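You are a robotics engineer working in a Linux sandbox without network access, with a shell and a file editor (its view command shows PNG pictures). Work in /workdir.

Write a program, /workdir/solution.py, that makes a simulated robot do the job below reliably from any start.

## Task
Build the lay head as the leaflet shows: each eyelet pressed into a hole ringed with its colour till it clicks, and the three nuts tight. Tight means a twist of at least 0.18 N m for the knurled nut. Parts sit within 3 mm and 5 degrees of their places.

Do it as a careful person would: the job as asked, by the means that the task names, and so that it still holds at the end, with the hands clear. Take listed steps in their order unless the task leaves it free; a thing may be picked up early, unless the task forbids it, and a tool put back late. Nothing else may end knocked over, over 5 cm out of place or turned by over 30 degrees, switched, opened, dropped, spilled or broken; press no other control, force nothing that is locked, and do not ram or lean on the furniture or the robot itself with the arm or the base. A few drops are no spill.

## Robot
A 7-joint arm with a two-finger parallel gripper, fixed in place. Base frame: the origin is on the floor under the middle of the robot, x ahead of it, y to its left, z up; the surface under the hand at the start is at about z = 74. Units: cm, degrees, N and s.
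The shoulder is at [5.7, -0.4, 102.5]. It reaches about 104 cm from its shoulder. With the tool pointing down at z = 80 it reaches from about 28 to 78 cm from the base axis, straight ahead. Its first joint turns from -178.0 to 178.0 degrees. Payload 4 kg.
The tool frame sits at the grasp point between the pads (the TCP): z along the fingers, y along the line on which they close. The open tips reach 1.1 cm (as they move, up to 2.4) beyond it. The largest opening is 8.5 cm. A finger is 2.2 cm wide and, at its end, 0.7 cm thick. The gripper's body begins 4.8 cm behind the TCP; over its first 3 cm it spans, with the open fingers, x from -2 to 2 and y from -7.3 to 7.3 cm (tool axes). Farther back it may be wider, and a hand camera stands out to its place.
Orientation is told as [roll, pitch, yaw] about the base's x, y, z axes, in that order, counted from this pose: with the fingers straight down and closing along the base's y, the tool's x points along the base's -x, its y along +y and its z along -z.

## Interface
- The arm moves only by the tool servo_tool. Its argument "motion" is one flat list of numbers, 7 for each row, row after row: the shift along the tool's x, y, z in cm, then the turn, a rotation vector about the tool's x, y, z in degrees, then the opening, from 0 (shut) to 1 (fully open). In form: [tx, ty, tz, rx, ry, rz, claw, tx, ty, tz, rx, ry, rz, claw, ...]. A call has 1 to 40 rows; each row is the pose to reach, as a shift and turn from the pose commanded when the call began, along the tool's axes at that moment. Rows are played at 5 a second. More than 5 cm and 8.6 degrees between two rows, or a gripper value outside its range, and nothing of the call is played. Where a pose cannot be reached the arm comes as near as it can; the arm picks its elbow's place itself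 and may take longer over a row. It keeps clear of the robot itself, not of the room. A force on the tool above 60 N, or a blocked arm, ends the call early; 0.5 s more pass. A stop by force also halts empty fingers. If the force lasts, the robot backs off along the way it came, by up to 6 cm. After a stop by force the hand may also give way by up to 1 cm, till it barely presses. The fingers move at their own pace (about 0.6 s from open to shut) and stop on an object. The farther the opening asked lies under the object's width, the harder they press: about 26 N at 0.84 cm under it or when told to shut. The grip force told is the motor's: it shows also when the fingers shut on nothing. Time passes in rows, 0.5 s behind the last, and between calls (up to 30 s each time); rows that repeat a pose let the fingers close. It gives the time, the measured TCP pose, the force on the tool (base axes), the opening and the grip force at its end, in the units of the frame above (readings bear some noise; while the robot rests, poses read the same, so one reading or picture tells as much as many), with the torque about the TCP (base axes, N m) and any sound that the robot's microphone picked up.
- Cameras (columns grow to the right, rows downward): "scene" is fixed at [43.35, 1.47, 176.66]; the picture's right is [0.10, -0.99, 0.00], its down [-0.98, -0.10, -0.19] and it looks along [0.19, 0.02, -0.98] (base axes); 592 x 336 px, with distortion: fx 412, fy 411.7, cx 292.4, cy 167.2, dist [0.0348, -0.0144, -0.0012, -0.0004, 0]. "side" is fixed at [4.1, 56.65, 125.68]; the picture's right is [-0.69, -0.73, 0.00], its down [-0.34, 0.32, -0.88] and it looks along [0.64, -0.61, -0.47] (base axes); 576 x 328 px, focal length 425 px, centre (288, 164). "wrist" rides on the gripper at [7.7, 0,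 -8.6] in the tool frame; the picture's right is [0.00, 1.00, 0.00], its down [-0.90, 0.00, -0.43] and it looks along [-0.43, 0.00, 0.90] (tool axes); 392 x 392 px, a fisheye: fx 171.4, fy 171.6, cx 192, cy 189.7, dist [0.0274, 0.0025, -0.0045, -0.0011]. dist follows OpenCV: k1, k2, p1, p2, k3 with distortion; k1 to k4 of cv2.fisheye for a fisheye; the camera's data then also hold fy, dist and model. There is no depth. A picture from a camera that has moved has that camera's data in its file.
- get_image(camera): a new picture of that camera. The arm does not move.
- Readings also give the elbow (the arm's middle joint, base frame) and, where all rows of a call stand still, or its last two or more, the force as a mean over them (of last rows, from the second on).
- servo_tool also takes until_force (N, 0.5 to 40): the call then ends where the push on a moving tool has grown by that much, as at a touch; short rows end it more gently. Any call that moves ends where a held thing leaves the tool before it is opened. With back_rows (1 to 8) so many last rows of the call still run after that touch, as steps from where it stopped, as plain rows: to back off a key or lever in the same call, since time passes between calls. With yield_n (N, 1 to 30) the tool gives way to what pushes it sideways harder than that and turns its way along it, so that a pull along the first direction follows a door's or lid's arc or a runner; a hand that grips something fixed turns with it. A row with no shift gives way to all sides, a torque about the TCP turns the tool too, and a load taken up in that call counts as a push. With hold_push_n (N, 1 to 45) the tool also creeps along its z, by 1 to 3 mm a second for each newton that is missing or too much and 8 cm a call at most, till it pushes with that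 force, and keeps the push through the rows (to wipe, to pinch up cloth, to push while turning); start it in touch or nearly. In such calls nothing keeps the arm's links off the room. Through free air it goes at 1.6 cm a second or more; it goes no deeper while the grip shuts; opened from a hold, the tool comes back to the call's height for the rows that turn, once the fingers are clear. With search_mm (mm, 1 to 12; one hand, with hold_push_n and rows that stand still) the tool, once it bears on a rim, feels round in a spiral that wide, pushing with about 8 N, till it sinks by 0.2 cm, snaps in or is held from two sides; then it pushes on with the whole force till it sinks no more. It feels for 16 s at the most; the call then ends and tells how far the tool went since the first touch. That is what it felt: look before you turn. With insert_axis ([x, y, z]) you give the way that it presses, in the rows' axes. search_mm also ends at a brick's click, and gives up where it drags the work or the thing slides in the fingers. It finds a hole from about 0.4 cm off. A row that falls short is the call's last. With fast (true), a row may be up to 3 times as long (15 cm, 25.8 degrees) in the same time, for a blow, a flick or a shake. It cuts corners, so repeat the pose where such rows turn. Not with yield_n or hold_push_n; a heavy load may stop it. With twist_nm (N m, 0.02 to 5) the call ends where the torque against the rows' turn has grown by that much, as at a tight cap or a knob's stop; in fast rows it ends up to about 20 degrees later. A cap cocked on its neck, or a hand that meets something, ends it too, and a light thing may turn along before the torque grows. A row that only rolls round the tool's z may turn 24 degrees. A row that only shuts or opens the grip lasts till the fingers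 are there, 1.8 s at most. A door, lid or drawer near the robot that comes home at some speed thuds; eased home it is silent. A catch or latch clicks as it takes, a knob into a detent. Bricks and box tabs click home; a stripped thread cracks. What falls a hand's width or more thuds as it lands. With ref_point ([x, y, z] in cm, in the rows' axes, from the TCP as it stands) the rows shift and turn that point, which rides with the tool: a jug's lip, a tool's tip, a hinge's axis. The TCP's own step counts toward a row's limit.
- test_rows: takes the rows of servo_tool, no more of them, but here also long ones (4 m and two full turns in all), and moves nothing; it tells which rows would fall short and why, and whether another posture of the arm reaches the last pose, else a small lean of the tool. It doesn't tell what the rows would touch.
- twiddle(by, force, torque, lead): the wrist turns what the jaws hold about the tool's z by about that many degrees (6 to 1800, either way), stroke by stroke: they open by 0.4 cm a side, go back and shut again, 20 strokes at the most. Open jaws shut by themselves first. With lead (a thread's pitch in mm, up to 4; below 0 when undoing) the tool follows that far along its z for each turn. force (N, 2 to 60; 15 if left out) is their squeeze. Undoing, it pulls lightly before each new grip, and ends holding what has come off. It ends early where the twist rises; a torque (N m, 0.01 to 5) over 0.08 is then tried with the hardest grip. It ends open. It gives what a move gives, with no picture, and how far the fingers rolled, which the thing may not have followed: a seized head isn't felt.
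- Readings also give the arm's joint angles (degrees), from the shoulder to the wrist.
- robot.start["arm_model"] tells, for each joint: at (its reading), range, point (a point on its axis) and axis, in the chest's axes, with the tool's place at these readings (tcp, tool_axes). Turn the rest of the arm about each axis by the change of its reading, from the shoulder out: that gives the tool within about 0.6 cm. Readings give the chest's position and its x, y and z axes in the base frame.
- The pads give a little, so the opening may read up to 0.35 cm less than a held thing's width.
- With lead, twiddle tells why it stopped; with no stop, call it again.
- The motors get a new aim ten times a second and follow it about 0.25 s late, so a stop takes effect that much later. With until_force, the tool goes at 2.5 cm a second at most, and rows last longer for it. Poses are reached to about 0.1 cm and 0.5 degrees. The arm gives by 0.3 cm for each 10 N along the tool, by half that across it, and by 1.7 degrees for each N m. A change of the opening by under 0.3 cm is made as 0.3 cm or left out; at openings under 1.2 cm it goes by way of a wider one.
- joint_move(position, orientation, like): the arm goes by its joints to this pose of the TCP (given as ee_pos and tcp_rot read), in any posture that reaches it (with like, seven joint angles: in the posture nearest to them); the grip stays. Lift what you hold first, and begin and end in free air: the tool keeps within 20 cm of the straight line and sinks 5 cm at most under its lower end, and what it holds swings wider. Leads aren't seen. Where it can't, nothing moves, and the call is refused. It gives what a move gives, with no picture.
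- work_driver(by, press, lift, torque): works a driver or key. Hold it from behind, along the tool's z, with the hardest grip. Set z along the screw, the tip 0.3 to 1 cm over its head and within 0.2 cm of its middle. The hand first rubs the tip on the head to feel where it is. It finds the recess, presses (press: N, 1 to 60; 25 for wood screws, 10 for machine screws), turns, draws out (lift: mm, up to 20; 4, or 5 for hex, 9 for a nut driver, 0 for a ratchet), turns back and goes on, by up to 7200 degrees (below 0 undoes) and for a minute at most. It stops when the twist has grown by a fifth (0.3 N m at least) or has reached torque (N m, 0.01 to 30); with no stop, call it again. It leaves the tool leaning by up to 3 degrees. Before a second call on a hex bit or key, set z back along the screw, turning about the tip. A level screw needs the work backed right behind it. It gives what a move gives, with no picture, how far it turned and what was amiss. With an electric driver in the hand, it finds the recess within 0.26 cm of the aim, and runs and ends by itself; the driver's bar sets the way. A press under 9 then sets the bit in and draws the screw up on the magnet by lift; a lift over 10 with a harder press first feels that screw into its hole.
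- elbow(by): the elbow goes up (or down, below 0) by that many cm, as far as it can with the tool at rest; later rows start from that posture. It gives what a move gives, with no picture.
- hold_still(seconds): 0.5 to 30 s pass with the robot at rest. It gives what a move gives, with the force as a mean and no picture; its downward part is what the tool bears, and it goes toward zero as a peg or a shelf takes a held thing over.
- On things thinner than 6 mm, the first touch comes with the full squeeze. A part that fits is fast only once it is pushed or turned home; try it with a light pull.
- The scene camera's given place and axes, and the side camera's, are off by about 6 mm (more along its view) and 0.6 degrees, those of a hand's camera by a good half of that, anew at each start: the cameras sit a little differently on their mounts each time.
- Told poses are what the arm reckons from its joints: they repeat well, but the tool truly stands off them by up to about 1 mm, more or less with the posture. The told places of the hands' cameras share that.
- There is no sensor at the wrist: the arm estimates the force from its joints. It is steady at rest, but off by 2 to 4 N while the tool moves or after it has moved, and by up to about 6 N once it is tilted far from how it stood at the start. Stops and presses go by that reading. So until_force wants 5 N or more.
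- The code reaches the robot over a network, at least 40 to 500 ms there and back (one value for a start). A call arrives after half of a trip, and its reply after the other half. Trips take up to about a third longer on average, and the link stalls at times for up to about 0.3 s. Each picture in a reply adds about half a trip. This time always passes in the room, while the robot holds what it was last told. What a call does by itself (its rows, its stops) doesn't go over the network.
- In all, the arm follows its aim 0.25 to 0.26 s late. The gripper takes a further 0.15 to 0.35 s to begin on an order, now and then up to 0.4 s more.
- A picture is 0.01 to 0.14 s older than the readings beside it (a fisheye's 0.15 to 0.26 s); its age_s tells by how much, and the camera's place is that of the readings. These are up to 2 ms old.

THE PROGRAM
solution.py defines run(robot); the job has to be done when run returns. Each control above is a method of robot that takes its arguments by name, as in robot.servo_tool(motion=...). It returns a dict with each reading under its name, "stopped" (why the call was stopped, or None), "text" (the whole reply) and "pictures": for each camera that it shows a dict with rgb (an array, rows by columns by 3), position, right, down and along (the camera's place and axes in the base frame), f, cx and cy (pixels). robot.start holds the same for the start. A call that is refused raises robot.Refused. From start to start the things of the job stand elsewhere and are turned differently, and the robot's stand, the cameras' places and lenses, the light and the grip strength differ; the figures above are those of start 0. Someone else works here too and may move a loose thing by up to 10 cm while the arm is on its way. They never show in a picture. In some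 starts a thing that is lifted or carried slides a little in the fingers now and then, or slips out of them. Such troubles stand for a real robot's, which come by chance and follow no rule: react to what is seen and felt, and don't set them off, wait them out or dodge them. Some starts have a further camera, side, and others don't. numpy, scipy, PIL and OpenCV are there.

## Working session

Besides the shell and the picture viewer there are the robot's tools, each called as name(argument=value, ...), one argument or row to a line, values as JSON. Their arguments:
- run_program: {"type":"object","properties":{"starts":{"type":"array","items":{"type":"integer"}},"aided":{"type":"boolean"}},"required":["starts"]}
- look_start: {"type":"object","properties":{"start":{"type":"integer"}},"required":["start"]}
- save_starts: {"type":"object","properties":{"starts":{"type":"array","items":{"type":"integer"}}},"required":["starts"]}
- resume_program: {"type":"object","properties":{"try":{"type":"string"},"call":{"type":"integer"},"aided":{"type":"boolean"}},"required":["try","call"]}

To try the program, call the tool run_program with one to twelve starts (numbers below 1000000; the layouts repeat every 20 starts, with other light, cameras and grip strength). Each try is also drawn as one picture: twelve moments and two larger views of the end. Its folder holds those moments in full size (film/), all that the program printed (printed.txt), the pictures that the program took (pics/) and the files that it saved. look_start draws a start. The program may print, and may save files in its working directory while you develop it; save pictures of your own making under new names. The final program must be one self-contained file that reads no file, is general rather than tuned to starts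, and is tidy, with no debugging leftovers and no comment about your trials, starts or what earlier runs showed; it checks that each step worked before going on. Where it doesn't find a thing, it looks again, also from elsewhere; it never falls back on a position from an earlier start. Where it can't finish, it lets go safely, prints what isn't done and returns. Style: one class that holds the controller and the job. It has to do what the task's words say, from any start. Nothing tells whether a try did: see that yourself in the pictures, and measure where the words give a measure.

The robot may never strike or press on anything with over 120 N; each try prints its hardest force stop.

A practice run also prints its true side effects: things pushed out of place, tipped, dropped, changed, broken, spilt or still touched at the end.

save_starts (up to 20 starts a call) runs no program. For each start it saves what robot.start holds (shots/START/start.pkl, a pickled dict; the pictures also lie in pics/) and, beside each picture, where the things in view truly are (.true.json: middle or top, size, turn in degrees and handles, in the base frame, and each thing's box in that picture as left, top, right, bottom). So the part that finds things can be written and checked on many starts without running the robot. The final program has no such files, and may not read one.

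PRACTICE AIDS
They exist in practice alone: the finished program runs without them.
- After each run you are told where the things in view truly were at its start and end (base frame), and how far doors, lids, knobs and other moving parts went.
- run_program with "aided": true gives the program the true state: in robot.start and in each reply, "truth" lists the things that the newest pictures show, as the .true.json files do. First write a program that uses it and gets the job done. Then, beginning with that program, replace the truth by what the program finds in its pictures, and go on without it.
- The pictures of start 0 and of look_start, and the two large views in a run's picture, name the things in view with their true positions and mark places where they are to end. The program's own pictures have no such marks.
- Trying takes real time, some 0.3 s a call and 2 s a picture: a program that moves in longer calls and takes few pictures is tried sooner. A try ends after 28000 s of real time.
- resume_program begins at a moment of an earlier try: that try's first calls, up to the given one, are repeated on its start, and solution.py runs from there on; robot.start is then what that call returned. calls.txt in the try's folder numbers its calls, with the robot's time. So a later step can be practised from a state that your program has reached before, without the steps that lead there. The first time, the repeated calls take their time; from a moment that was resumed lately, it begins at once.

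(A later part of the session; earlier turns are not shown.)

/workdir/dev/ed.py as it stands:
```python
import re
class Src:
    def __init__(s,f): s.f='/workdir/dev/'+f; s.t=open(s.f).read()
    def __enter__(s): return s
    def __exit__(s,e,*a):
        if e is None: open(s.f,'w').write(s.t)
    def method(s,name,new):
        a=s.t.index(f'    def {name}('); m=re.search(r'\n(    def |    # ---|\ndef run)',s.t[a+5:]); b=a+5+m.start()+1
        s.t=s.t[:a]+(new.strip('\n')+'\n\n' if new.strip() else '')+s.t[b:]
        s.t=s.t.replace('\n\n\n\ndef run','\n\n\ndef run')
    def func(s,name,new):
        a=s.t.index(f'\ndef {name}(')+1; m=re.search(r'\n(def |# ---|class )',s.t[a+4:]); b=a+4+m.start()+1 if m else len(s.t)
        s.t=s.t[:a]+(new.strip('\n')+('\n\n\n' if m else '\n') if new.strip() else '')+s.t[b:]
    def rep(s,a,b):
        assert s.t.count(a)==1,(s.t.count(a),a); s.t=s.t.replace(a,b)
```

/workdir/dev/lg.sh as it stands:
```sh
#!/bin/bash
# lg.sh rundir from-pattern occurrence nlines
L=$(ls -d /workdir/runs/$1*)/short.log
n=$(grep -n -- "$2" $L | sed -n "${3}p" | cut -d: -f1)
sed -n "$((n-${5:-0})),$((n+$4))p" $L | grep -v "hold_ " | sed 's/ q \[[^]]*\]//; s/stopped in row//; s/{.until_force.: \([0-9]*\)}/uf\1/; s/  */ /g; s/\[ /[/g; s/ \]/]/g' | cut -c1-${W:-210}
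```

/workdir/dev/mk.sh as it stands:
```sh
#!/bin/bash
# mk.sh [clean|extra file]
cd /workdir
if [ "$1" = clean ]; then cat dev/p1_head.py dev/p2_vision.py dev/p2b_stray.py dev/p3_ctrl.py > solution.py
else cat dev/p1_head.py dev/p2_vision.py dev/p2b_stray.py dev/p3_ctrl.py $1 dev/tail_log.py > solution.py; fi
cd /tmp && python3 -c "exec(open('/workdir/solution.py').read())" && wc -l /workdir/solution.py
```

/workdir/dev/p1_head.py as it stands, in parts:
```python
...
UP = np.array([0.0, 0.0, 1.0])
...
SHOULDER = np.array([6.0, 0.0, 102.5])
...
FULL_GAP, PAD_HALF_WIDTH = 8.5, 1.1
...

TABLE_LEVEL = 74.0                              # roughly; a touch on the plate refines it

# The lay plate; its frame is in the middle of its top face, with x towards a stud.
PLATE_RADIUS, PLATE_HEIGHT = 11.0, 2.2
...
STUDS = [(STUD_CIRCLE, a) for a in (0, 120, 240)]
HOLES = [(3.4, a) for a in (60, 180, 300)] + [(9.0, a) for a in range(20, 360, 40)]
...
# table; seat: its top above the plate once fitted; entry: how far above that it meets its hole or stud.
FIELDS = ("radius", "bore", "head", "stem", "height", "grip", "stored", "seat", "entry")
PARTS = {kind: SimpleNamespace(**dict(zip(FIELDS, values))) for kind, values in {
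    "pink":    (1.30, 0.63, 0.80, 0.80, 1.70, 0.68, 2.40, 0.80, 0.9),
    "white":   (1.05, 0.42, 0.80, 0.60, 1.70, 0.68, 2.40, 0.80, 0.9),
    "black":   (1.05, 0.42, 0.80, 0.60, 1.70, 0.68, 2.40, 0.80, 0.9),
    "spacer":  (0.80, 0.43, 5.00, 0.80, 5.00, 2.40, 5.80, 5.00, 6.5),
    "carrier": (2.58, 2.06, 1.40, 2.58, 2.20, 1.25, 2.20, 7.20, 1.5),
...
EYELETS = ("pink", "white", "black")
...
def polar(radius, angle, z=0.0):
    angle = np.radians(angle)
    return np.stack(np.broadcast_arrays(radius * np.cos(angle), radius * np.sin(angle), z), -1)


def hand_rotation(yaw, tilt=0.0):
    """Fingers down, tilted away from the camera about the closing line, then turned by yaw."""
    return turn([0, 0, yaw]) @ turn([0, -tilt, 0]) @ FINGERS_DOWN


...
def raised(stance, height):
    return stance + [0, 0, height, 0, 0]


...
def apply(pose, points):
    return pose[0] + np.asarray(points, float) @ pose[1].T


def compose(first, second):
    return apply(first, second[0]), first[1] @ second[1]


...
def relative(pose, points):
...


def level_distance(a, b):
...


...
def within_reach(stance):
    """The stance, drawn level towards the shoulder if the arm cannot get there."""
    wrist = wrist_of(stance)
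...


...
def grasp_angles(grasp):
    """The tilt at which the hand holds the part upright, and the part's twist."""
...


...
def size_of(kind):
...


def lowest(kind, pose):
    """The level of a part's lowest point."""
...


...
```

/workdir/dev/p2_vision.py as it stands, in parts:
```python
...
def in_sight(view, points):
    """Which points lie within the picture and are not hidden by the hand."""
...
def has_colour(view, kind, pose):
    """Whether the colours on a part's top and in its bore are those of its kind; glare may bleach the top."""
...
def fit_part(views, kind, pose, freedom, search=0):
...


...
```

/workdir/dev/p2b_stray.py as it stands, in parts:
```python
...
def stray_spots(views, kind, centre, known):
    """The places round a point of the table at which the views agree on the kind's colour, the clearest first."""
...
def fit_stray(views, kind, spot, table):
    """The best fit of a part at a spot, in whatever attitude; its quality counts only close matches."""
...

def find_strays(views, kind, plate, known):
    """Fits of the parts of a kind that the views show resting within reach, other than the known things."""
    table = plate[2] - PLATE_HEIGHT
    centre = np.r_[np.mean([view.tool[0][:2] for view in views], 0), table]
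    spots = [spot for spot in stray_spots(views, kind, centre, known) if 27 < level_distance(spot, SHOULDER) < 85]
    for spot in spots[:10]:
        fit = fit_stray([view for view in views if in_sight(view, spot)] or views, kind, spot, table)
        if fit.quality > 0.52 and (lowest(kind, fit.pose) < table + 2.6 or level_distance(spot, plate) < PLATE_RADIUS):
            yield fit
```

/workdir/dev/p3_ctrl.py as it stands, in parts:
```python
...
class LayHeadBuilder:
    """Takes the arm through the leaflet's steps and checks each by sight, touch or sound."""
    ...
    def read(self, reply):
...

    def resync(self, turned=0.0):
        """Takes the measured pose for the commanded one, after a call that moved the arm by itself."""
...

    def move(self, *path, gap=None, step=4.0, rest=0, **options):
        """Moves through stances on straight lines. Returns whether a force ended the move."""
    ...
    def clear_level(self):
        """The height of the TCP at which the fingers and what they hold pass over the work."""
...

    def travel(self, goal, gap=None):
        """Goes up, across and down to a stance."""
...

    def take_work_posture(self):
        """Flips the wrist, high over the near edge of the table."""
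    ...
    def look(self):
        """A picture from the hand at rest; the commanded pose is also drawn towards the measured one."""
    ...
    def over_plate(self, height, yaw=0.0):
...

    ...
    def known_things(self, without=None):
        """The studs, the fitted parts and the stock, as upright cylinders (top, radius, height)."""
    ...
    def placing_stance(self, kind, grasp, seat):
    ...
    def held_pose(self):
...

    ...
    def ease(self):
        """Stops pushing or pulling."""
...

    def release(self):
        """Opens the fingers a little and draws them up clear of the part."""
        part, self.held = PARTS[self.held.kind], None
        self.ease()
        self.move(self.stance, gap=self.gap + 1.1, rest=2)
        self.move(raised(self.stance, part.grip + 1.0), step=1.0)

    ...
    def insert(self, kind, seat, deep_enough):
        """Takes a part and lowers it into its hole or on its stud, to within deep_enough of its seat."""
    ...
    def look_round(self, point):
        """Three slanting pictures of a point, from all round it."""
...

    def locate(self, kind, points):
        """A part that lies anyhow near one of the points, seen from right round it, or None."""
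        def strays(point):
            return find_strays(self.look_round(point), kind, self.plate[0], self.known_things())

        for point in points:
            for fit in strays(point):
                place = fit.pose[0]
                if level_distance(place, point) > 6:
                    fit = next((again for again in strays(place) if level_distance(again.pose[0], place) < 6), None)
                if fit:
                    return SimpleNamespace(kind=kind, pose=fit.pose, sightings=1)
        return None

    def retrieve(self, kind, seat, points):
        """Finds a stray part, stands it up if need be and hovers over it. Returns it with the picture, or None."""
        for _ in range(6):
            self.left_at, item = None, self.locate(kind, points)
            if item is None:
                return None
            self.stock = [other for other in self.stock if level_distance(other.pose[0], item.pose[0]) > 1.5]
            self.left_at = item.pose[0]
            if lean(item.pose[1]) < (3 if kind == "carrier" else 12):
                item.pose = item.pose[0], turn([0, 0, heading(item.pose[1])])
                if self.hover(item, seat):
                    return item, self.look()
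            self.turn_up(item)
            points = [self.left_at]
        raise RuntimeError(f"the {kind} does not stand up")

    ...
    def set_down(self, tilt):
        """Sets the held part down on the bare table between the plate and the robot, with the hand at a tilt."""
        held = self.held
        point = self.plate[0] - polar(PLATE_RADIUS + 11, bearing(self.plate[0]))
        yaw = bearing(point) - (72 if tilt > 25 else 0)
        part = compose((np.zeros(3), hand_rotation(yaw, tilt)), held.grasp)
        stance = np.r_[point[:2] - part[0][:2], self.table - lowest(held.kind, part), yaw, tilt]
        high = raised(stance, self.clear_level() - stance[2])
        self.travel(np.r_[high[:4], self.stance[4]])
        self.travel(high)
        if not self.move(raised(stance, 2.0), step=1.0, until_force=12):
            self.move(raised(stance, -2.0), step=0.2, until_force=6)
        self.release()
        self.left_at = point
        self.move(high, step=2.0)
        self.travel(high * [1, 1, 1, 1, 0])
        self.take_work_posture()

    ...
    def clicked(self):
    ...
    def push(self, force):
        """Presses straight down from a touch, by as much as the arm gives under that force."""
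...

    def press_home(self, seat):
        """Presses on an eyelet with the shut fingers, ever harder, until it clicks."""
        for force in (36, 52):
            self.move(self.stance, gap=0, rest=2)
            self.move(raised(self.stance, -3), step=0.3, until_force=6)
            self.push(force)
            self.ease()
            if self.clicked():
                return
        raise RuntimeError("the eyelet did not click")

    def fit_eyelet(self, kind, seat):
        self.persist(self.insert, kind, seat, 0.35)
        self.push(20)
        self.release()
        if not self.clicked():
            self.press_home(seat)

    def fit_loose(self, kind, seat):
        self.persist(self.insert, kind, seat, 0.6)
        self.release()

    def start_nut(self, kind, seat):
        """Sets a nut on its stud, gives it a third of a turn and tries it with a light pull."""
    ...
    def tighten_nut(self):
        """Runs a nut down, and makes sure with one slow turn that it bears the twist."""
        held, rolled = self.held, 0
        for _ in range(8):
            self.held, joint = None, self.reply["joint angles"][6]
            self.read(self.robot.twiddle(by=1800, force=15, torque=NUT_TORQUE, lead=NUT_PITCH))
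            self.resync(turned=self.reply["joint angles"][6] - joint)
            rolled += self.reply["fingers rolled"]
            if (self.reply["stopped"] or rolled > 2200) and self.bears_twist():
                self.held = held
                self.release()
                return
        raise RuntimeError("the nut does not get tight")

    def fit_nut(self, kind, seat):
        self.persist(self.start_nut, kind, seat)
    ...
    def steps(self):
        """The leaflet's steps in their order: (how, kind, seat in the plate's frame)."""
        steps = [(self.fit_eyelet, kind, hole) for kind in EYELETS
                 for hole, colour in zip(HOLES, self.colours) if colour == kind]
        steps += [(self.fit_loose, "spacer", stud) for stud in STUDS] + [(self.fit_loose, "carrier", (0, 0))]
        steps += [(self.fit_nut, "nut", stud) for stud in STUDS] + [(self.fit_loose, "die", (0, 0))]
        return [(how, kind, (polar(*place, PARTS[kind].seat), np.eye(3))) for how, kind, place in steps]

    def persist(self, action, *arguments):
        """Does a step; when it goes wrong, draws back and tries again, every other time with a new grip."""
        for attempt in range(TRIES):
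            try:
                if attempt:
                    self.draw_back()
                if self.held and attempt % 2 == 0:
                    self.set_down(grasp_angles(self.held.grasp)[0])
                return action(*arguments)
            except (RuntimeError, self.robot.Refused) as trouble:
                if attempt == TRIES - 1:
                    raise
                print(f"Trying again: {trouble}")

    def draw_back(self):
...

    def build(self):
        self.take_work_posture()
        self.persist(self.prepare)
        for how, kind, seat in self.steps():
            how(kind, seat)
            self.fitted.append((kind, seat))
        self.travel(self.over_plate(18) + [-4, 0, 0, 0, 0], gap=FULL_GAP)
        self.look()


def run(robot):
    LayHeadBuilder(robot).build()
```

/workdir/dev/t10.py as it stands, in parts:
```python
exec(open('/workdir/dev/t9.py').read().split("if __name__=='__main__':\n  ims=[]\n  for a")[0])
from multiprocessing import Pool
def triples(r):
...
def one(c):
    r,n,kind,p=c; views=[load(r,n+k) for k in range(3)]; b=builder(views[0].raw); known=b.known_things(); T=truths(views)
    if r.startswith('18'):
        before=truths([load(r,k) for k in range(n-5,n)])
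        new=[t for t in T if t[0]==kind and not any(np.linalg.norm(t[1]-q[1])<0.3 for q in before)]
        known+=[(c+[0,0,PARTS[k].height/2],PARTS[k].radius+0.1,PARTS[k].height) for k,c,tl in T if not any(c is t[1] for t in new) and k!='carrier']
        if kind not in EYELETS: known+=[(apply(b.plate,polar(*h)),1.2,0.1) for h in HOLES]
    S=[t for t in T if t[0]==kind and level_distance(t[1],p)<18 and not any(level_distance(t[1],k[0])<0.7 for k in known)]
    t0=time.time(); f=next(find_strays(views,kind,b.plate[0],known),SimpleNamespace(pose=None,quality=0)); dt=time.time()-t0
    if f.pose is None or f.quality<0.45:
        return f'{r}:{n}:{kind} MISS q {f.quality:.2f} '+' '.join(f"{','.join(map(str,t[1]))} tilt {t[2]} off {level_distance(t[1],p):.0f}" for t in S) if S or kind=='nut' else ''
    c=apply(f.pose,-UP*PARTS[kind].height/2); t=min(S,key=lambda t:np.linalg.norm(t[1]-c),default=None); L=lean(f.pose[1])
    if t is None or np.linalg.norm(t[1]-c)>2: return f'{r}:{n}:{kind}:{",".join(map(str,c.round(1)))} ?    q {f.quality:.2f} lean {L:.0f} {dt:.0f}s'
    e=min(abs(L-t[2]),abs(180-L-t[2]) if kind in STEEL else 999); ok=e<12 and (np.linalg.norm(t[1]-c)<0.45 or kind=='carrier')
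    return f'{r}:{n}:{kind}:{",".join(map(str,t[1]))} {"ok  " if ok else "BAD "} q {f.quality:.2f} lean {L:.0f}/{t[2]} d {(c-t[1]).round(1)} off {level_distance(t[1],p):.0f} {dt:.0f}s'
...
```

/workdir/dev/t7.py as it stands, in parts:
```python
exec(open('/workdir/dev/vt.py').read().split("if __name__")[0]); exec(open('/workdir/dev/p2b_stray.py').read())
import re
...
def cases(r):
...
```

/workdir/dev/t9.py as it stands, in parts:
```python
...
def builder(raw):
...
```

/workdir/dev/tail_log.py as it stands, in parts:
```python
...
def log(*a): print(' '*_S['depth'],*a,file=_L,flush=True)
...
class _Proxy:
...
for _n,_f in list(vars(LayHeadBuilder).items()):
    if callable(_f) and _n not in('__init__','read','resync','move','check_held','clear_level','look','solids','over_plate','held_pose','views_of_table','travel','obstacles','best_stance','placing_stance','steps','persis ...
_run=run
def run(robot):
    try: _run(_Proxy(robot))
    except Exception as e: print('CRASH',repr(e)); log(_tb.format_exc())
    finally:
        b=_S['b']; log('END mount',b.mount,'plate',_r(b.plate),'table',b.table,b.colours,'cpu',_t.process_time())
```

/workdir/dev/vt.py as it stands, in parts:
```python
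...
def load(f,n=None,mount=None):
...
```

```bash
cd /workdir; cat > /tmp/e1.py <<'EOF'
import sys; sys.path.insert(0,'/workdir/dev')
from ed import Src
with Src('p2b_stray.py') as s:
    s.func('find_strays','''
def is_supported(kind, pose, plate, known):
    """Whether a part in this pose has the table, a tray, the plate or a broad known thing right under it."""
    middle = apply(pose, -PARTS[kind].height / 2 * UP)
    levels = [top[2] for top, radius, _ in [(plate, PLATE_RADIUS, PLATE_HEIGHT), *known]
              if radius > 1 and level_distance(top, middle) < radius + size_of(kind) / 2]
    return lowest(kind, pose) < max([plate[2] - PLATE_HEIGHT + TRAY_HEIGHT, *levels]) + 0.6


def find_strays(views, kind, plate, known):
    """Fits of the parts of a kind that the views show resting within reach, other than the known things."""
    table = plate[2] - PLATE_HEIGHT
    centre = np.r_[np.mean([view.tool[0][:2] for view in views], 0), table]
    spots = [spot for spot in stray_spots(views, kind, centre, known) if 27 < level_distance(spot, SHOULDER) < 85]
    for spot in spots[:10]:
        fit = fit_stray([view for view in views if in_sight(view, spot)] or views, kind, spot, table)
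        if fit.quality > 0.52 and is_supported(kind, fit.pose, plate, known):
            yield fit
''')
with Src('p1_head.py') as s:
    s.rep("TABLE_LEVEL = 74.0                              # roughly; a touch on the plate refines it\n","TABLE_LEVEL = 74.0                              # roughly; a touch on the plate refines it\nTRAY_HEIGHT = 0.8\n")
EOF
python3 /tmp/e1.py; head -20 dev/t7.py | cut -c1-200; ls runs | tail -8; (time python3 dev/t10.py 18_0,18_11,21_0,21_11 spacer,die,carrier,nut) 2>&1 | cut -c1-150
```

```text
exec(open('/workdir/dev/vt.py').read().split("if __name__")[0]); exec(open('/workdir/dev/p2b_stray.py').read())
import re
NAMES={'pink eyelet':'pink','white eyelet':'white','black eyelet':'black','long spacer':'spacer','die carrier':'carrier','closing die':'die'}
def cases(r):
    for l in open(rundir(r)+'/short.log'):
        m=re.match(r'\s*DROP (\w+) \[(.*)\] first view (\d+)',l)
        if m: yield m[1],np.array(m[2].split(),float),int(m[3])
def truths(views):
    out={}
    for v in views:
        for t in v.raw['truth']:
            if t['name'] in NAMES: out[(t['name'],tuple(np.round(t['centre'],0)))]=(NAMES[t['name']],np.array(t['centre']),t['tilt'])
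    return list(out.values())
if __name__=='__main__':
  ims=[]
  for r in sys.argv[1].split(','):
    for kind,p,n in cases(r):
        if len(sys.argv)>2 and kind not in sys.argv[2]: continue
        views=[load(r,n+k) for k in range(3)]; raw=views[0].raw; T=truths(views); t0=time.time()
        known=[(apply(raw['plate'],polar(*s,STUD_HEIGHT)),STUD_RADIUS+0.1,STUD_HEIGHT) for s in STUDS]
017_start13
018_start0
018_start11
019_start0
020_start0
020_start11
021_start0
021_start11
18_0:75:spacer:66.3,-12.0,74.7 ok   q 0.79 lean 89/90 d [-0.1  0.  -0.1] off 7 2s
18_0:80:spacer:61.7,-7.7,76.5 ok   q 0.79 lean 0/0 d [-0.1  0.  -0. ] off 2 3s
18_0:85:spacer:56.2,-6.4,74.7 ok   q 0.77 lean 92/90 d [-0.1  0.1 -0. ] off 4 2s
18_0:90:carrier:67.9,-2.2,78.1 ok   q 0.76 lean 15/15 d [-1.5  0.3  0.2] off 3 36s
18_0:95:nut:59.3,-10.3,75.0 ?    q 0.79 lean 0 4s
18_0:102:nut:59.3,-10.4,75.0 ?    q 0.80 lean 0 12s
18_0:107:nut:59.0,-14.2,75.8 ?    q 0.82 lean 0 18s
18_0:112:die:58.3,-33.3,75.4 ok   q 0.79 lean 0/180 d [-0.1  0.1 -0. ] off 12 3s
18_11:75:spacer:62.4,-9.0,74.7 ok   q 0.87 lean 91/90 d [ 0.  -0.1  0.2] off 5 2s
18_11:80:spacer:62.9,-4.8,76.9 ok   q 0.72 lean 90/90 d [-0.  -0.1  0.1] off 5 2s
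18_11:85:spacer:60.3,-20.4,75.5 ok   q 0.91 lean 91/90 d [-0.  -0.1  0.2] off 6 3s
18_11:90:carrier:71.6,-7.4,76.2 ok   q 0.81 lean 19/19 d [-1.6  0.   0.2] off 4 16s
18_11:95:nut:65.7,-11.3,75.3 ?    q 0.79 lean 59 6s
18_11:100:nut:61.8,3.8,77.3 ?    q 0.76 lean 0 8s
18_11:105:nut:65.6,-11.4,75.3 ?    q 0.57 lean 65 3s
18_11:110:die:65.9,4.4,77.6 ok   q 0.76 lean 0/0 d [ 0.  -0.1  0.1] off 2 2s
21_11:1066:spacer:66.0,-20.3,75.2 ok   q 0.80 lean 80/101 d [ 0.  -0.3  0.3] off 4 2s
21_11:1075:spacer:64.8,10.6,76.9 ok   q 0.78 lean 89/90 d [ 0.2 -0.2  0.2] off 2 2s
21_11:1093:spacer:64.8,10.6,76.9 ok   q 0.76 lean 90/90 d [ 0.2 -0.2  0.2] off 5 2s
21_11:1096:spacer:64.8,10.6,76.9 BAD  q 0.91 lean 90/90 d [ 0.3 -0.3  0.3] off 13 1s
21_11:1099:spacer:64.8,10.6,76.9 ok   q 0.92 lean 91/90 d [ 0.1 -0.1  0.2] off 11 1s
21_11:1114:spacer:65.3,9.7,75.8 ?    q 0.82 lean 68 1s
21_11:1126:spacer:66.1,-20.3,74.8 ?    q 0.71 lean 91 1s
21_11:1129:spacer:66.0,-20.3,75.2 ok   q 0.81 lean 100/101 d [ 0.  -0.2  0.2] off 3 2s
21_11:1132:spacer:43.8,3.9,76.5 ok   q 0.66 lean 0/180 d [ 0.1 -0.1  0.1] off 1 3s

real	1m15.768s
user	2m26.098s
sys	0m2.103s
```

```bash
cd /workdir; cat > dev/t11.py <<'EOF'
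exec(open('/workdir/dev/t10.py').read().split("def one(c)")[0])
from collections import defaultdict
def one(c):
    r,n,kind,p=c; views=[load(r,n+k) for k in range(3)]; b=builder(views[0].raw); out=[]
    seats=[(k,(polar(*h,PARTS[k].seat),np.eye(3))) for k in EYELETS for h in HOLES if (k=='pink')==(h[0]<5) ]+[('spacer',(polar(*s,5.0),np.eye(3))) for s in STUDS]+[('carrier',(polar(0,0,7.2),np.eye(3))),('die',(polar(0,0,8.6),np.eye(3)))]
    for k,seat in seats:
        top=compose(b.plate,seat)
        if level_distance(top[0],p)>5: continue
        there=[kk for kk,s in b.fitted if np.linalg.norm(s[0]-seat[0])<0.3]
        if there and there[0]!=k: continue
        f=fit_part(views,k,top,(0.1,0.1,0.3,0,0,2*(k=='carrier')))
        out.append((k,bool(there),round(f.quality,2),round(f.pose[0][2]-top[0][2],2),sum(bool(has_colour(v,k,f.pose)) for v in views)))
    return out
if __name__=='__main__':
    cs=[]
    for r in ('18_0','18_11'): cs+=[(r,n,k,p) for k,p,n in cases(r)]
    for r in ('21_0','21_11'): cs+=list(triples(r))
    print(len(cs))
    cs=[c for c in cs if level_distance(c[3],np.array([63,0,0]))<16][:160]
    D=defaultdict(list)
    with Pool(2) as P:
        for o in P.map(one,cs,1):
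            for k,t,q,dz,col in o: D[k,t].append((q,dz,col))
    for k in sorted(D):
        a=sorted(D[k],reverse=not k[1]); print(k,len(a),[(float(q),float(d),c) for q,d,c in a[:7]])
EOF
time python3 dev/t11.py
```

```text
406
('black', False) 53 [(0.79, 0.01, 0), (0.79, -0.09, 0), (0.79, -0.11, 0), (0.78, 0.0, 0), (0.78, -0.11, 0), (0.78, -0.11, 0), (0.78, -0.12, 0)]
('carrier', False) 33 [(0.33, 0.07, 0), (0.33, 0.03, 0), (0.32, -0.03, 0), (0.31, 0.02, 0), (0.3, 0.11, 0), (0.3, 0.01, 0), (0.3, -0.05, 0)]
('die', False) 33 [(0.31, -0.0, 0), (0.31, -0.07, 0), (0.3, -0.06, 0), (0.3, -0.14, 0), (0.29, 0.03, 0), (0.29, 0.02, 0), (0.27, -0.0, 0)]
('pink', False) 16 [(0.76, -0.1, 0), (0.73, -0.0, 0), (0.63, 0.14, 0), (0.63, 0.01, 0), (0.61, 0.28, 0), (0.6, -0.01, 0), (0.58, 0.02, 0)]
('pink', True) 76 [(0.82, 0.07, 3), (0.85, 0.05, 3), (0.85, 0.06, 3), (0.85, 0.07, 3), (0.85, 0.08, 3), (0.85, 0.08, 3), (0.85, 0.1, 3)]
('spacer', False) 31 [(0.37, -0.17, 0), (0.36, 0.02, 0), (0.34, 0.06, 0), (0.31, 0.08, 0), (0.31, -0.14, 0), (0.31, -0.3, 0), (0.3, 0.15, 0)]
('spacer', True) 9 [(0.84, 0.0, 0), (0.86, 0.02, 0), (0.86, 0.07, 0), (0.88, 0.01, 0), (0.88, 0.01, 0), (0.89, 0.0, 0), (0.89, 0.01, 0)]
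('white', False) 53 [(0.79, 0.01, 0), (0.79, -0.09, 0), (0.79, -0.11, 0), (0.78, 0.0, 0), (0.78, -0.11, 0), (0.78, -0.11, 0), (0.78, -0.12, 0)]
('white', True) 27 [(0.73, 0.09, 3), (0.74, 0.11, 3), (0.77, 0.05, 3), (0.77, 0.06, 3), (0.77, 0.08, 3), (0.78, 0.01, 3), (0.78, 0.05, 3)]
real	0m7.598s
user	0m13.864s
sys	0m0.816s
```

```bash
cd /workdir; for d in runs/0*; do [ -f $d/short.log ] && grep -q "twidd" $d/short.log && echo $d $(grep -o "> tighten_nut\|'fingers rolled': [-0-9.]*" $d/short.log | sed "s/'fingers rolled': //; s/> tighten_nut/|/" | tr '\n' ' '); done; dev/lg.sh 017 "> fit_nut" 1 75 | cut -c1-190
```

```text
runs/009_start0 930.0 900.0 151.0 930.0 900.0 596.0 303.0 750.0 900.0 720.0 58.0
runs/011_start2 930.0 720.0 270.0
runs/012_start2 22.0 1.0 1.0 200.0 200.0 200.0
runs/013_start1 | 770.0 900.0 270.0 | 770.0 900.0 245.0 | 780.0 900.0 270.0
runs/013_start4 | 770.0 900.0 476.0 | 770.0 900.0 720.0 1.0 | 780.0 900.0 720.0 357.0 372.0
runs/013_start5 | 780.0 720.0 424.0 | 770.0 720.0 424.0 | 780.0 720.0 424.0
runs/014_start10 | 780.0 900.0 245.0 | 770.0 900.0 245.0 | 780.0 720.0 424.0
runs/014_start11 | 770.0 720.0 425.0 | 770.0 900.0 296.0 | 780.0 900.0 245.0
runs/014_start12 | 780.0 900.0 234.0 | 770.0 900.0 245.0 | 780.0 720.0 422.0
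runs/014_start14 | 770.0 900.0 270.0 | 770.0 900.0 270.0 | 780.0 900.0 244.0
runs/014_start15 | 780.0 720.0 425.0 | 770.0 900.0 258.0 2.0 | 780.0 900.0 245.0
runs/014_start16 | 780.0 900.0 381.0 118.0 271.0 | 770.0 900.0 270.0 202.0 | 780.0 900.0 488.0 266.0
runs/014_start19 | 770.0 720.0 450.0 | 770.0 900.0 270.0 | 780.0 720.0 424.0
runs/014_start2 | 770.0 900.0 256.0 | 770.0 900.0 244.0 | 780.0 900.0 244.0
runs/014_start8 | 780.0 900.0 244.0 | 770.0 900.0 245.0 72.0 | 780.0 900.0 245.0
runs/016_start9 | 780.0 890.0 245.0 | 770.0 900.0 270.0 | 780.0 900.0 245.0
runs/017_start13 | 780.0 720.0 424.0 | 770.0 900.0 244.0 | 780.0 900.0 244.0
 > fit_nut nut P([6.4 0. 7.95],[0. 0. 0.]) 
 > start_nut nut P([6.4 0. 7.95],[0. 0. 0.]) 
 > take nut P([6.4 0. 7.95],[0. 0. 0.]) 
 > spot nut P([6.4 0. 7.95],[0. 0. 0.]) 
 < find fit(P([56.02 -13.56 76.99],[0. 0. 0.]),q=1.00,n=0)
 < picking_stance [56.02 -13.56 78.24 -40. -0.]
 #494 servo 754.0 [55.94 -13.56 87.61] [0.0, 0.1, -40.0] e [-0.08 0. 0.06] F [0.4, 2.3, 0.4] Mz -0.03 g 4.03 0.1 
 #496 PIC v080
 > notice view 
 < spot [fit(P([56.01 -13.62 76.99],[0. 0. 0.]),q=0.89,n=0),view]
 > close_in fit(P([56.01 -13.62 76.99],[0. 0. 0.]),q=0.89,n=0) view P([6.4 0. 7.95],[0. 0. 0.]) 
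 < picking_stance [56.01 -13.62 78.23 -40. -0.]
 #497 servo 757.2 [55.95 -13.59 84.2] [0.0, 0.1, -39.9] e [-0.06 0.03 -0.03] F [-0.9, 1.0, 0.9] Mz 0.18 g 4.03 0.0 
 #498 servo 759.4 [56.01 -13.6 80.47] [0.0, 0.1, -39.9] e [0. 0.02 -0.06] F [-0.8, 1.9, -0.2] Mz 0.0 g 4.03 0.0 uf10 
 #500 PIC v081
 > dbg [-0.04 0.02 0.05] 0.94 0.97 
 < close_in [56.05 -13.61 78.23 -40. -0.]
 #501 servo 761.5 [56.09 -13.61 79.95] [0.0, 0.1, -39.9] e [0.04 0. 0.02] F [-0.6, 2.0, 1.2] Mz 0.13 g 4.03 0.0 
 #502 servo 763.1 [56.03 -13.57 78.19] [0.0, 0.1, -39.9] e [-0.02 0.04 -0.04] F [-0.8, 1.7, 1.5] Mz 0.15 g 4.03 0.1 uf6 
 #503 servo 764.9 [56.03 -13.59 78.27] [0.0, 0.1, -39.9] e [-0.02 0.02 0.04] F [-0.75, 1.41, 1.07] Mz 0.06 g 2.66 36.0 
 #504 servo 766.4 [56.05 -13.58 80.76] [0.0, 0.1, -39.9] e [-0. 0.03 0.03] F [-0.4, 1.0, -0.7] Mz 0.01 g 2.66 36.0 
 > line_up P([6.4 0. 7.95],[0. 0. 0.]) 
 #505 servo 770.8 [71.67 1.64 88.5] [-0.1, -0.2, 29.8] e [-0.06 0.08 0.12] F [0.5, 0.8, -0.3] Mz -0.06 g 2.66 35.6 
 #507 PIC v082
 < track_held fit(P([71.71 1.68 87.12],[-0.1 -0.1 69.8]),q=0.94,n=0)
 < fit_plate fit(P([65.47 2.74 76.25],[0. 0. -10.6]),q=0.99,n=0)
 < track_plate 0.02
 #508 servo 772.9 [71.73 1.53 87.42] [0.0, -0.1, 29.8] e [0.01 -0.01 0.02] F [0.0, 1.3, 0.7] Mz 0.09 g 2.66 35.8 
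 #509 servo 773.9 [71.73 1.58 86.95] [0.0, -0.1, 29.8] e [0.01 0.04 0.07] F [-0.7, 1.5, 0.2] Mz 0.15 g 2.66 35.2 uf10 
 #511 PIC v083
 < track_held fit(P([71.78 1.62 85.64],[-0.1 -0.1 69.8]),q=0.96,n=0)
 < fit_plate fit(P([65.47 2.75 76.25],[0. 0. -10.6]),q=0.99,n=0)
 < track_plate 0.01
 < line_up [71.73 1.56 85.48 30. -0.]
 > lower [71.73 1.56 85.48 30. -0.] P([6.4 0. 7.95],[0. 0. 0.]) {'rest_on': 0.7}
 #512 servo 776.0 [71.76 1.59 86.58] [-0.1, -0.1, 29.8] e [0.03 0.03 -0.] F [-0.8, 1.9, 0.2] Mz 0.08 g 2.66 36.3 
 #513 servo 777.8 [71.73 1.6 86.18] [-0.1, -0.2, 29.8] e [0. 0.04 0.4] F [-0.8, 1.8, 5.2] Mz 0.17 g 2.63 35.7 uf7 
 #514 servo 778.6 [71.73 1.6 86.18] [0.0, -0.2, 29.8] e [0. 0.04 0.5] F [-1.3, 1.7, 6.5] Mz 0.16 g 2.63 36.0 uf7 
 < height_over 0.70
 < lower 0.70
 #515 servo 779.4 [71.73 1.6 86.18] [-0.1, -0.2, 29.8] e [0. 0.04 0.8] F [-2.5, 1.7, 10.5] Mz 0.16 g 2.63 35.4 
 #516 servo 783.8 [71.74 1.6 86.13] [0.2, 0.0, -90.0] e [0.01 0.04 0.8] F [-1.2, 1.7, 11.1] Mz 0.17 g 2.63 36.1 
 #517 servo 785.0 [71.74 1.6 86.13] [0.1, 0.0, -90.0] e [0.01 0.04 0.15] F [1.34, 1.86, 3.53] Mz 0.14 g 2.63 36.2 
 > ease 
 #518 servo 785.8 [71.74 1.6 86.13] [0.1, 0.0, -90.0] e [0.01 0.04 0.] F [1.9, 1.8, 1.8] Mz 0.14 g 2.63 35.2 
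 > tighten_nut 
 #519 twidd 845.8 [71.75 1.6 85.89] [-0.1, 0.5, -150.3] e F [-0.17, 1.88, 0.49] Mz 0.04 g 4.03 0.0 {'by': 1800, 'force': 15, 'torque': 0.3, 'lead': 1.25} {'fingers rolled': 780.0, 'strokes':
 #520 twidd 904.9 [71.76 1.62 85.75] [0.3, -0.2, -150.1] e F [-0.95, 1.37, 1.57] Mz 0.11 g 4.03 0.1 {'by': 1800, 'force': 15, 'torque': 0.3, 'lead': 1.25} {'fingers rolled': 720.0, 'strokes'
 #521 twidd 956.5 [71.72 1.6 85.59] [-0.3, 0.4, 7.4] e F [-0.17, 2.51, 0.83] Mz 0.04 g 4.07 0.1 {'by': 1800, 'force': 15, 'torque': 0.3, 'lead': 1.25} the twist at the wrist rose to the torq
 > bears_twist 
 #522 servo 957.6 [71.74 1.61 85.57] [-0.2, 0.1, -0.2] e [0.02 0.01 -0.02] F [-0.2, 2.2, 0.3] Mz -0.09 g 4.07 0.1 
 #523 servo 959.4 [71.74 1.61 85.56] [-0.2, 0.1, -0.1] e [0.02 0.01 -0.03] F [-0.21, 1.97, 0.45] Mz -0.06 g 2.66 35.4 
 #524 servo 960.4 [71.74 1.61 85.56] [-0.2, 0.1, -0.7] e [0.02 0.01 -0.03] F [0.7, 2.4, 1.1] Mz -0.17 g 2.66 35.8 {'twist_nm': 0.35} 2: the torque grew by the amount asked; the commanded pos
 < bears_twist True
 > release 
 > ease 
 #525 servo 961.6 [71.74 1.61 85.56] [-0.2, 0.1, -0.7] e [0. 0. 0.] F [0.34, 2.11, 1.07] Mz -0.05 g 3.82 0.0 
 #526 servo 963.0 [71.73 1.62 87.69] [-0.2, 0.0, -0.7] e [-0.01 0.01 0.03] F [-0.4, 2.1, 0.9] Mz -0.08 g 3.82 0.1 
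 > fit_nut nut P([-3.2 5.54 7.95],[0. 0. 0.]) 
 > start_nut nut P([-3.2 5.54 7.95],[0. 0. 0.]) 
 > take nut P([-3.2 5.54 7.95],[0. 0. 0.]) 
 > spot nut P([-3.2 5.54 7.95],[0. 0. 0.]) 
 < find fit(P([56.39 -18.25 76.99],[0. 0. 0.]),q=0.92,n=0)
 < picking_stance [56.39 -18.25 78.23 -20. -0.]
 #527 servo 965.2 [56.45 -18.31 87.55] [0.3, 0.0, -19.6] e [0.06 -0.06 0.] F [-0.1, 1.2, 0.2] Mz 0.0 g 4.07 0.1 
 #529 PIC v084
 > notice view 
 < spot [fit(P([56.37 -18.23 76.99],[0. 0. 0.]),q=0.95,n=0),view]
 > close_in fit(P([56.37 -18.23 76.99],[0. 0. 0.]),q=0.95,n=0) view P([-3.2 5.54 7.95],[0. 0. 0.]) 
 < picking_stance [56.37 -18.23 78.23 -20. -0.]
 #530 servo 968.4 [56.42 -18.3 84.22] [0.2, 0.1, -19.5] e [0.05 -0.07 -0.01] F [1.1, 0.8, 1.6] Mz 0.13 g 4.07 0.0 
```

```bash
cd /workdir; cat > /tmp/e2.py <<'EOF'
import sys; sys.path.insert(0,'/workdir/dev')
from ed import Src
with Src('p2b_stray.py') as s:
    s.func('find_strays','''
def find_strays(views, kind, plate, known, seat):
    """Fits of the parts of a kind that have fallen on a seat, or that rest within reach beside the known things."""
    for rise in (0, PARTS[kind].entry):
        fit = fit_part(views, kind, (seat[0] + rise * UP, seat[1]), (0.1, 0.1, 0.3, 0, 0, 2 * (kind == "carrier")))
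        if fit.quality > 0.7 and all(has_colour(view, kind, fit.pose) for view in views):
            yield fit
    table = plate[2] - PLATE_HEIGHT
    centre = np.r_[np.mean([view.tool[0][:2] for view in views], 0), table]
    spots = [spot for spot in stray_spots(views, kind, centre, known) if 27 < level_distance(spot, SHOULDER) < 85]
    for spot in spots[:10]:
        fit = fit_stray([view for view in views if in_sight(view, spot)] or views, kind, spot, table)
        if fit.quality > 0.52 and is_supported(kind, fit.pose, plate, known):
            yield fit
''')
with Src('p3_ctrl.py') as s:
    s.rep('''    def locate(self, kind, points):''','''    def locate(self, kind, seat, points):''')
    s.rep('''            return find_strays(self.look_round(point), kind, self.plate[0], self.known_things())
''','''            views = self.look_round(point)
            return find_strays(views, kind, self.plate[0], self.known_things(), compose(self.plate, seat))
''')
    s.rep("self.locate(kind, points)","self.locate(kind, seat, points)")
    s.rep('''        part, self.held = PARTS[self.held.kind], None
        self.ease()
''','''        part = PARTS[self.held.kind]
        self.held, self.left_at = None, self.held_pose()[0]
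        self.ease()
''')
    s.rep('''        self.release()
        self.left_at = point
''','''        self.release()
''')
    s.rep("def press_home(self, seat):","def press_home(self):")
    s.method('fit_eyelet','''
    def fit_eyelet(self, kind, seat):
        self.insert(kind, seat, 0.35)
        self.push(20)
        self.release()
        if not self.clicked():
            self.press_home()
''')
    s.method('fit_loose','''
    def fit_loose(self, kind, seat):
        self.insert(kind, seat, 0.6)
        self.release()
''')
    s.method('fit_nut','')
    s.rep('''                self.held = held
                self.release()
                return
''','''                self.held = held
                self.release()
                if rolled < 1200:
                    raise RuntimeError("the nut jams before it is down")
                return
''')
    s.rep("(self.fit_nut, \"nut\", stud)","(self.start_nut, \"nut\", stud)")
    s.rep("except (RuntimeError, self.robot.Refused) as trouble:\n                if attempt","except (RuntimeError, ValueError, self.robot.Refused) as trouble:\n                if attempt")
    s.method('build','''
    def build(self):
        self.take_work_posture()
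        self.persist(self.prepare)
        for how, kind, seat in self.steps():
            self.persist(how, kind, seat)
            if kind == "nut":
                self.tighten_nut()
            self.fitted.append((kind, seat))
            self.left_at = None
        self.travel(self.over_plate(18) + [-4, 0, 0, 0, 0], gap=FULL_GAP)

    def let_go(self):
        """Sets down what the hand holds and draws the hand clear."""
        for _ in range(3):
            try:
                self.draw_back()
                if self.held:
                    self.set_down(grasp_angles(self.held.grasp)[0])
                return
            except (RuntimeError, self.robot.Refused) as trouble:
                print(f"Cannot let go yet: {trouble}")

    def run(self):
        try:
            self.build()
        except Exception as trouble:
            print(f"Stopping: {trouble}")
            self.let_go()
        fitted = [kind for kind, _ in self.fitted]
        missing = [f"{part.count - fitted.count(kind)} x {kind}" for kind, part in PARTS.items()
                   if fitted.count(kind) < part.count]
        print("Not fitted: " + ", ".join(missing) if missing else "The lay head is built.")
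''')
    s.rep("LayHeadBuilder(robot).build()","LayHeadBuilder(robot).run()")
with Src('p1_head.py') as s:
    s.rep('''FIELDS = ("radius",''','''FIELDS = ("count", "radius",''')
    for k,n in (('pink',3),('white',6),('black',3),('spacer',3),('carrier',1),('nut',3),('die',1)):
        import re
        s.t,c=re.subn(r'(    "%s": +\()'%k,r'\g<1>%d, '%n,s.t); assert c==1
with Src('tail_log.py') as s:
    s.rep("'steps','persist','build',","'steps','persist','run',")
    s.rep("    try: _run(_Proxy(robot))\n","    try: _run(_Proxy(robot)); _S['b'].look()\n")
with Src('t10.py') as s:
    s.rep("find_strays(views,kind,b.plate[0],known)","find_strays(views,kind,b.plate[0],known,(np.array([0.,0,0]),np.eye(3)))")
EOF
python3 /tmp/e2.py
cat > dev/x_drop3.py <<'EOF'


_line_up = LayHeadBuilder.line_up
_D = dict(done=set(), rng=None)


def line_up(b, seat):
    kind = b.held.kind
    if _D['rng'] is None:
        _D['rng'] = np.random.default_rng(int(b.plate[0][0] * 1000))
    n_kind = sum(k == kind for k, _ in b.fitted)
    if kind not in EYELETS and len(b.fitted) not in _D['done']:
        _D['done'].add(len(b.fitted))
        if n_kind == 1 or (kind in ('carrier', 'die') and _D['rng'].random() < 0.25):
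            _line_up(b, seat)
            b.held = None
            b.move(b.stance, gap=b.gap + 0.6, rest=2)
            b.move(b.stance, gap=0, rest=2) if b.gap < 0 else None
        else:
            goal = b.placing_stance(kind, b.held.grasp, seat)
            level = b.clear_level()
            up = within_reach(raised(b.stance, level - b.stance[2]))
            goal = within_reach(raised(goal, level - goal[2]))
            n = int(max(np.ceil(np.linalg.norm((goal - up)[:3]) / 3), np.ceil(np.linalg.norm((goal - up)[3:]) / 7)))
            st = list(np.linspace(b.stance, up, 5)[1:]) + [up] + list(np.linspace(up, goal, n + 1)[1:]) + [goal] * 3
            k = int(_D['rng'].uniform(0, len(st) - 3))
            st = st[:k + 3]
            rows = [[*relative(b.aim, s[:3]), *Rotation.from_matrix(b.aim[1].T @ hand_rotation(*s[3:])).as_rotvec(degrees=True),
                     0 if i < k else min(1, (b.gap + 0.6) / FULL_GAP)] for i, s in enumerate(st)]
            b.held = None
            b.read(b.robot.servo_tool(motion=np.ravel(rows).tolist())); b.resync()
        b.left_at = b.tool[0]
        log('DROP', kind, b.tool[0], 'first view', _S['n'])
        raise RuntimeError('test drop')
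    return _line_up(b, seat)


LayHeadBuilder.line_up = line_up
_sp = LayHeadBuilder.search_points
LayHeadBuilder.search_points = lambda b: _sp(b)[:12]
EOF
sed -n 32,50p dev/p1_head.py; dev/mk.sh dev/x_drop3.py; grep -n "def set_down" -A20 dev/p3_ctrl.py | tail -12
```

```text
# The lay plate; its frame is in the middle of its top face, with x towards a stud.
PLATE_RADIUS, PLATE_HEIGHT = 11.0, 2.2
STUD_CIRCLE, STUD_RADIUS, STUD_HEIGHT = 6.4, 0.4, 6.5
STUDS = [(STUD_CIRCLE, a) for a in (0, 120, 240)]
HOLES = [(3.4, a) for a in (60, 180, 300)] + [(9.0, a) for a in range(20, 360, 40)]
RING_RADII, RING_HALF_WIDTH = [1.5] * 3 + [1.25] * 9, 0.13
ARM_THICKNESS, ARM_HALF_WIDTH = 0.8, 1.15

# The loose parts; a part's frame is in the middle of its top face. Each is a head (its radius and
# depth) on a stem (its radius). grip: how far the finger tips go down it; stored: its top above the
# table; seat: its top above the plate once fitted; entry: how far above that it meets its hole or stud.
FIELDS = ("count", "radius", "bore", "head", "stem", "height", "grip", "stored", "seat", "entry")
PARTS = {kind: SimpleNamespace(**dict(zip(FIELDS, values))) for kind, values in {
    "pink":    (3, 1.30, 0.63, 0.80, 0.80, 1.70, 0.68, 2.40, 0.80, 0.9),
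    "white":   (6, 1.05, 0.42, 0.80, 0.60, 1.70, 0.68, 2.40, 0.80, 0.9),
    "black":   (3, 1.05, 0.42, 0.80, 0.60, 1.70, 0.68, 2.40, 0.80, 0.9),
    "spacer":  (3, 0.80, 0.43, 5.00, 0.80, 5.00, 2.40, 5.80, 5.00, 6.5),
    "carrier": (1, 2.58, 2.06, 1.40, 2.58, 2.20, 1.25, 2.20, 7.20, 1.5),
1559 /workdir/solution.py
542-        self.travel(high)
543-        if not self.move(raised(stance, 2.0), step=1.0, until_force=12):
544-            self.move(raised(stance, -2.0), step=0.2, until_force=6)
545-        self.release()
546-        self.move(high, step=2.0)
547-        self.travel(high * [1, 1, 1, 1, 0])
548-        self.take_work_posture()
549-
550-    # ------------------------------------------------------------ the steps
551-
552-    def clicked(self):
553-        return self.sounds.rfind("snap") > self.sounds.rfind("pop")
```

run_program(
  starts=[3,16],
  aided=true,
)

```text
start 3: the program ran to its end; ended at 1371 s after 764 calls; force stops 0; side effects: none; picture: runs/022_start3/film.png
truly, at the start (base frame, cm): lay plate middle [64.1, 7.0, 78.4], turned -93.0 degrees; die carrier middle [74.9, -16.9, 75.1], turned -63.0 degrees; closing die middle [58.6, -33.1, 75.4], turned -77.0 degrees; long spacer middle [62.0, -13.5, 77.3], turned -90.0 degrees; long spacer middle [62.0, -20.0, 77.3], turned -90.0 degrees; long spacer middle [62.0, -26.5, 77.3], turned -90.0 degrees; pink eyelet middle [58.5, 34.8, 75.6], turned -90.0 degrees; pink eyelet middle [64.1, 40.2, 75.6], turned -90.0 degrees; pink eyelet middle [58.5, 24.0, 75.6], turned -90.0 degrees; black eyelet middle [64.0, 29.4, 75.6], turned -87.0 degrees; white eyelet middle [69.7, 34.8, 75.6], turned -90.0 degrees; white eyelet middle [58.5, 40.2, 75.6], turned -90.0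 degrees; black eyelet middle [69.7, 24.0, 75.6], turned -90.0 degrees; white eyelet middle [58.5, 29.4, 75.6], turned -90.0 degrees; white eyelet middle [64.1, 34.8, 75.6], turned -90.0 degrees; black eyelet middle [69.7, 40.2, 75.6], turned -90.0 degrees
truly, at the end (base frame, cm): lay plate middle [64.1, 7.1, 78.4], turned -92.0 degrees; die carrier middle [74.9, -16.9, 75.1], turned -63.0 degrees; closing die middle [58.6, -33.1, 75.4], turned -77.0 degrees; long spacer middle [70.5, 6.8, 78.7], turned -44.0 degrees; long spacer middle [61.1, 12.7, 78.7], turned -55.0 degrees; long spacer middle [42.2, 4.4, 76.5], turned -61.0 degrees; pink eyelet middle [60.7, 7.2, 76.2], turned -90.0 degrees; pink eyelet middle [65.7, 4.0, 76.2], turned -119.0 degrees; pink eyelet middle [65.9, 9.9, 76.2], turned -104.0 degrees; black eyelet middle [68.9, 14.6, 76.2], turned -75.0 degrees; white eyelet middle [72.4, 3.6, 76.2], turned -171.0 degrees; white eyelet middle [57.4, 13.1, 76.2], turned -114.0 degrees; black eyelet middle [55.1, 7.4, 76.2], turned -99.0 degrees; white eyelet middle [72.7, 9.8, 76.2], turned -95.0 degrees; white eyelet middle [56.9, 1.6, 76.2], turned -120.0 degrees; black eyelet middle [68.2, -0.9, 76.2], turned -124.0 degrees
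Trying again: test drop
Trying again: the part slipped out of the fingers
Trying again: the fingers did not shut on the spacer
Trying again: the part slipped out of the fingers
Trying again: test drop
Trying again: the spacer stops 4.9 cm above its seat
Trying again: the spacer stops 4.9 cm above its seat
Trying again: the spacer stops 4.9 cm above its seat
Trying again: the spacer stops 4.9 cm above its seat
Trying again: the spacer stops 4.7 cm above its seat
Trying again: the spacer stops 4.9 cm above its seat
Stopping: the spacer stops 5.1 cm above its seat
Not fitted: 2 x spacer, 1 x carrier, 3 x nut, 1 x die

start 16: the program ran to its end; ended at 1403 s after 716 calls; force stops 0; side effects: none; picture: runs/022_start16/film.png
truly, at the start (base frame, cm): lay plate middle [62.0, 3.7, 78.4], turned -97.0 degrees; die carrier middle [77.1, -23.2, 75.1], turned -81.0 degrees; closing die middle [72.1, -36.6, 75.4], turned -58.0 degrees; long spacer middle [62.0, -13.5, 77.3], turned -90.0 degrees; long spacer middle [62.0, -20.0, 77.3], turned -90.0 degrees; long spacer middle [62.0, -26.5, 77.3], turned -90.0 degrees; pink eyelet middle [58.5, 34.8, 75.6], turned -90.0 degrees; pink eyelet middle [64.1, 40.2, 75.6], turned -90.0 degrees; pink eyelet middle [58.5, 24.0, 75.6], turned -90.0 degrees; black eyelet middle [64.1, 29.4, 75.6], turned -90.0 degrees; white eyelet middle [69.7, 34.8, 75.6], turned -90.0 degrees; white eyelet middle [58.5, 40.2, 75.6], turned -90.0 degrees; black eyelet middle [69.7, 24.0, 75.6], turned -90.0 degrees; white eyelet middle [58.5, 29.4, 75.6], turned -90.0 degrees; white eyelet middle [64.1, 34.8, 75.6], turned -90.0 degrees; black eyelet middle [69.7, 40.2, 75.6], turned -90.0 degrees
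truly, at the end (base frame, cm): lay plate middle [62.0, 3.7, 78.4], turned -97.0 degrees; die carrier middle [77.1, -23.2, 75.1], turned -81.0 degrees; closing die middle [72.1, -36.6, 75.4], turned -58.0 degrees; long spacer middle [68.4, 2.8, 78.7], turned 44.0 degrees; long spacer middle [59.5, 9.6, 78.7], turned -62.0 degrees; long spacer middle [40.0, 2.4, 76.5], turned -64.0 degrees; pink eyelet middle [58.7, 4.1, 76.2], turned -95.0 degrees; pink eyelet middle [63.4, 0.5, 76.2], turned -125.0 degrees; pink eyelet middle [64.1, 6.4, 76.2], turned -110.0 degrees; black eyelet middle [67.5, 10.8, 76.2], turned -85.0 degrees; white eyelet middle [70.0, -0.4, 76.2], turned -170.0 degrees; white eyelet middle [55.9, 10.3, 76.2], turned -115.0 degrees; black eyelet middle [53.1, 4.8, 76.2], turned -105.0 degrees; white eyelet middle [70.8, 5.7, 76.2], turned -99.0 degrees; white eyelet middle [54.5, -1.2, 76.2], turned -120.0 degrees; black eyelet middle [65.5, -4.6, 76.2], turned -128.0 degrees
Trying again: test drop
Trying again: test drop
Trying again: the spacer stops 4.9 cm above its seat
Trying again: the spacer stops 4.9 cm above its seat
Trying again: the spacer stops 4.8 cm above its seat
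Trying again: the spacer stops 4.9 cm above its seat
Trying again: the spacer stops 4.8 cm above its seat
Trying again: the spacer stops 4.9 cm above its seat
Stopping: the spacer stops 4.9 cm above its seat
Not fitted: 2 x spacer, 1 x carrier, 3 x nut, 1 x die
```

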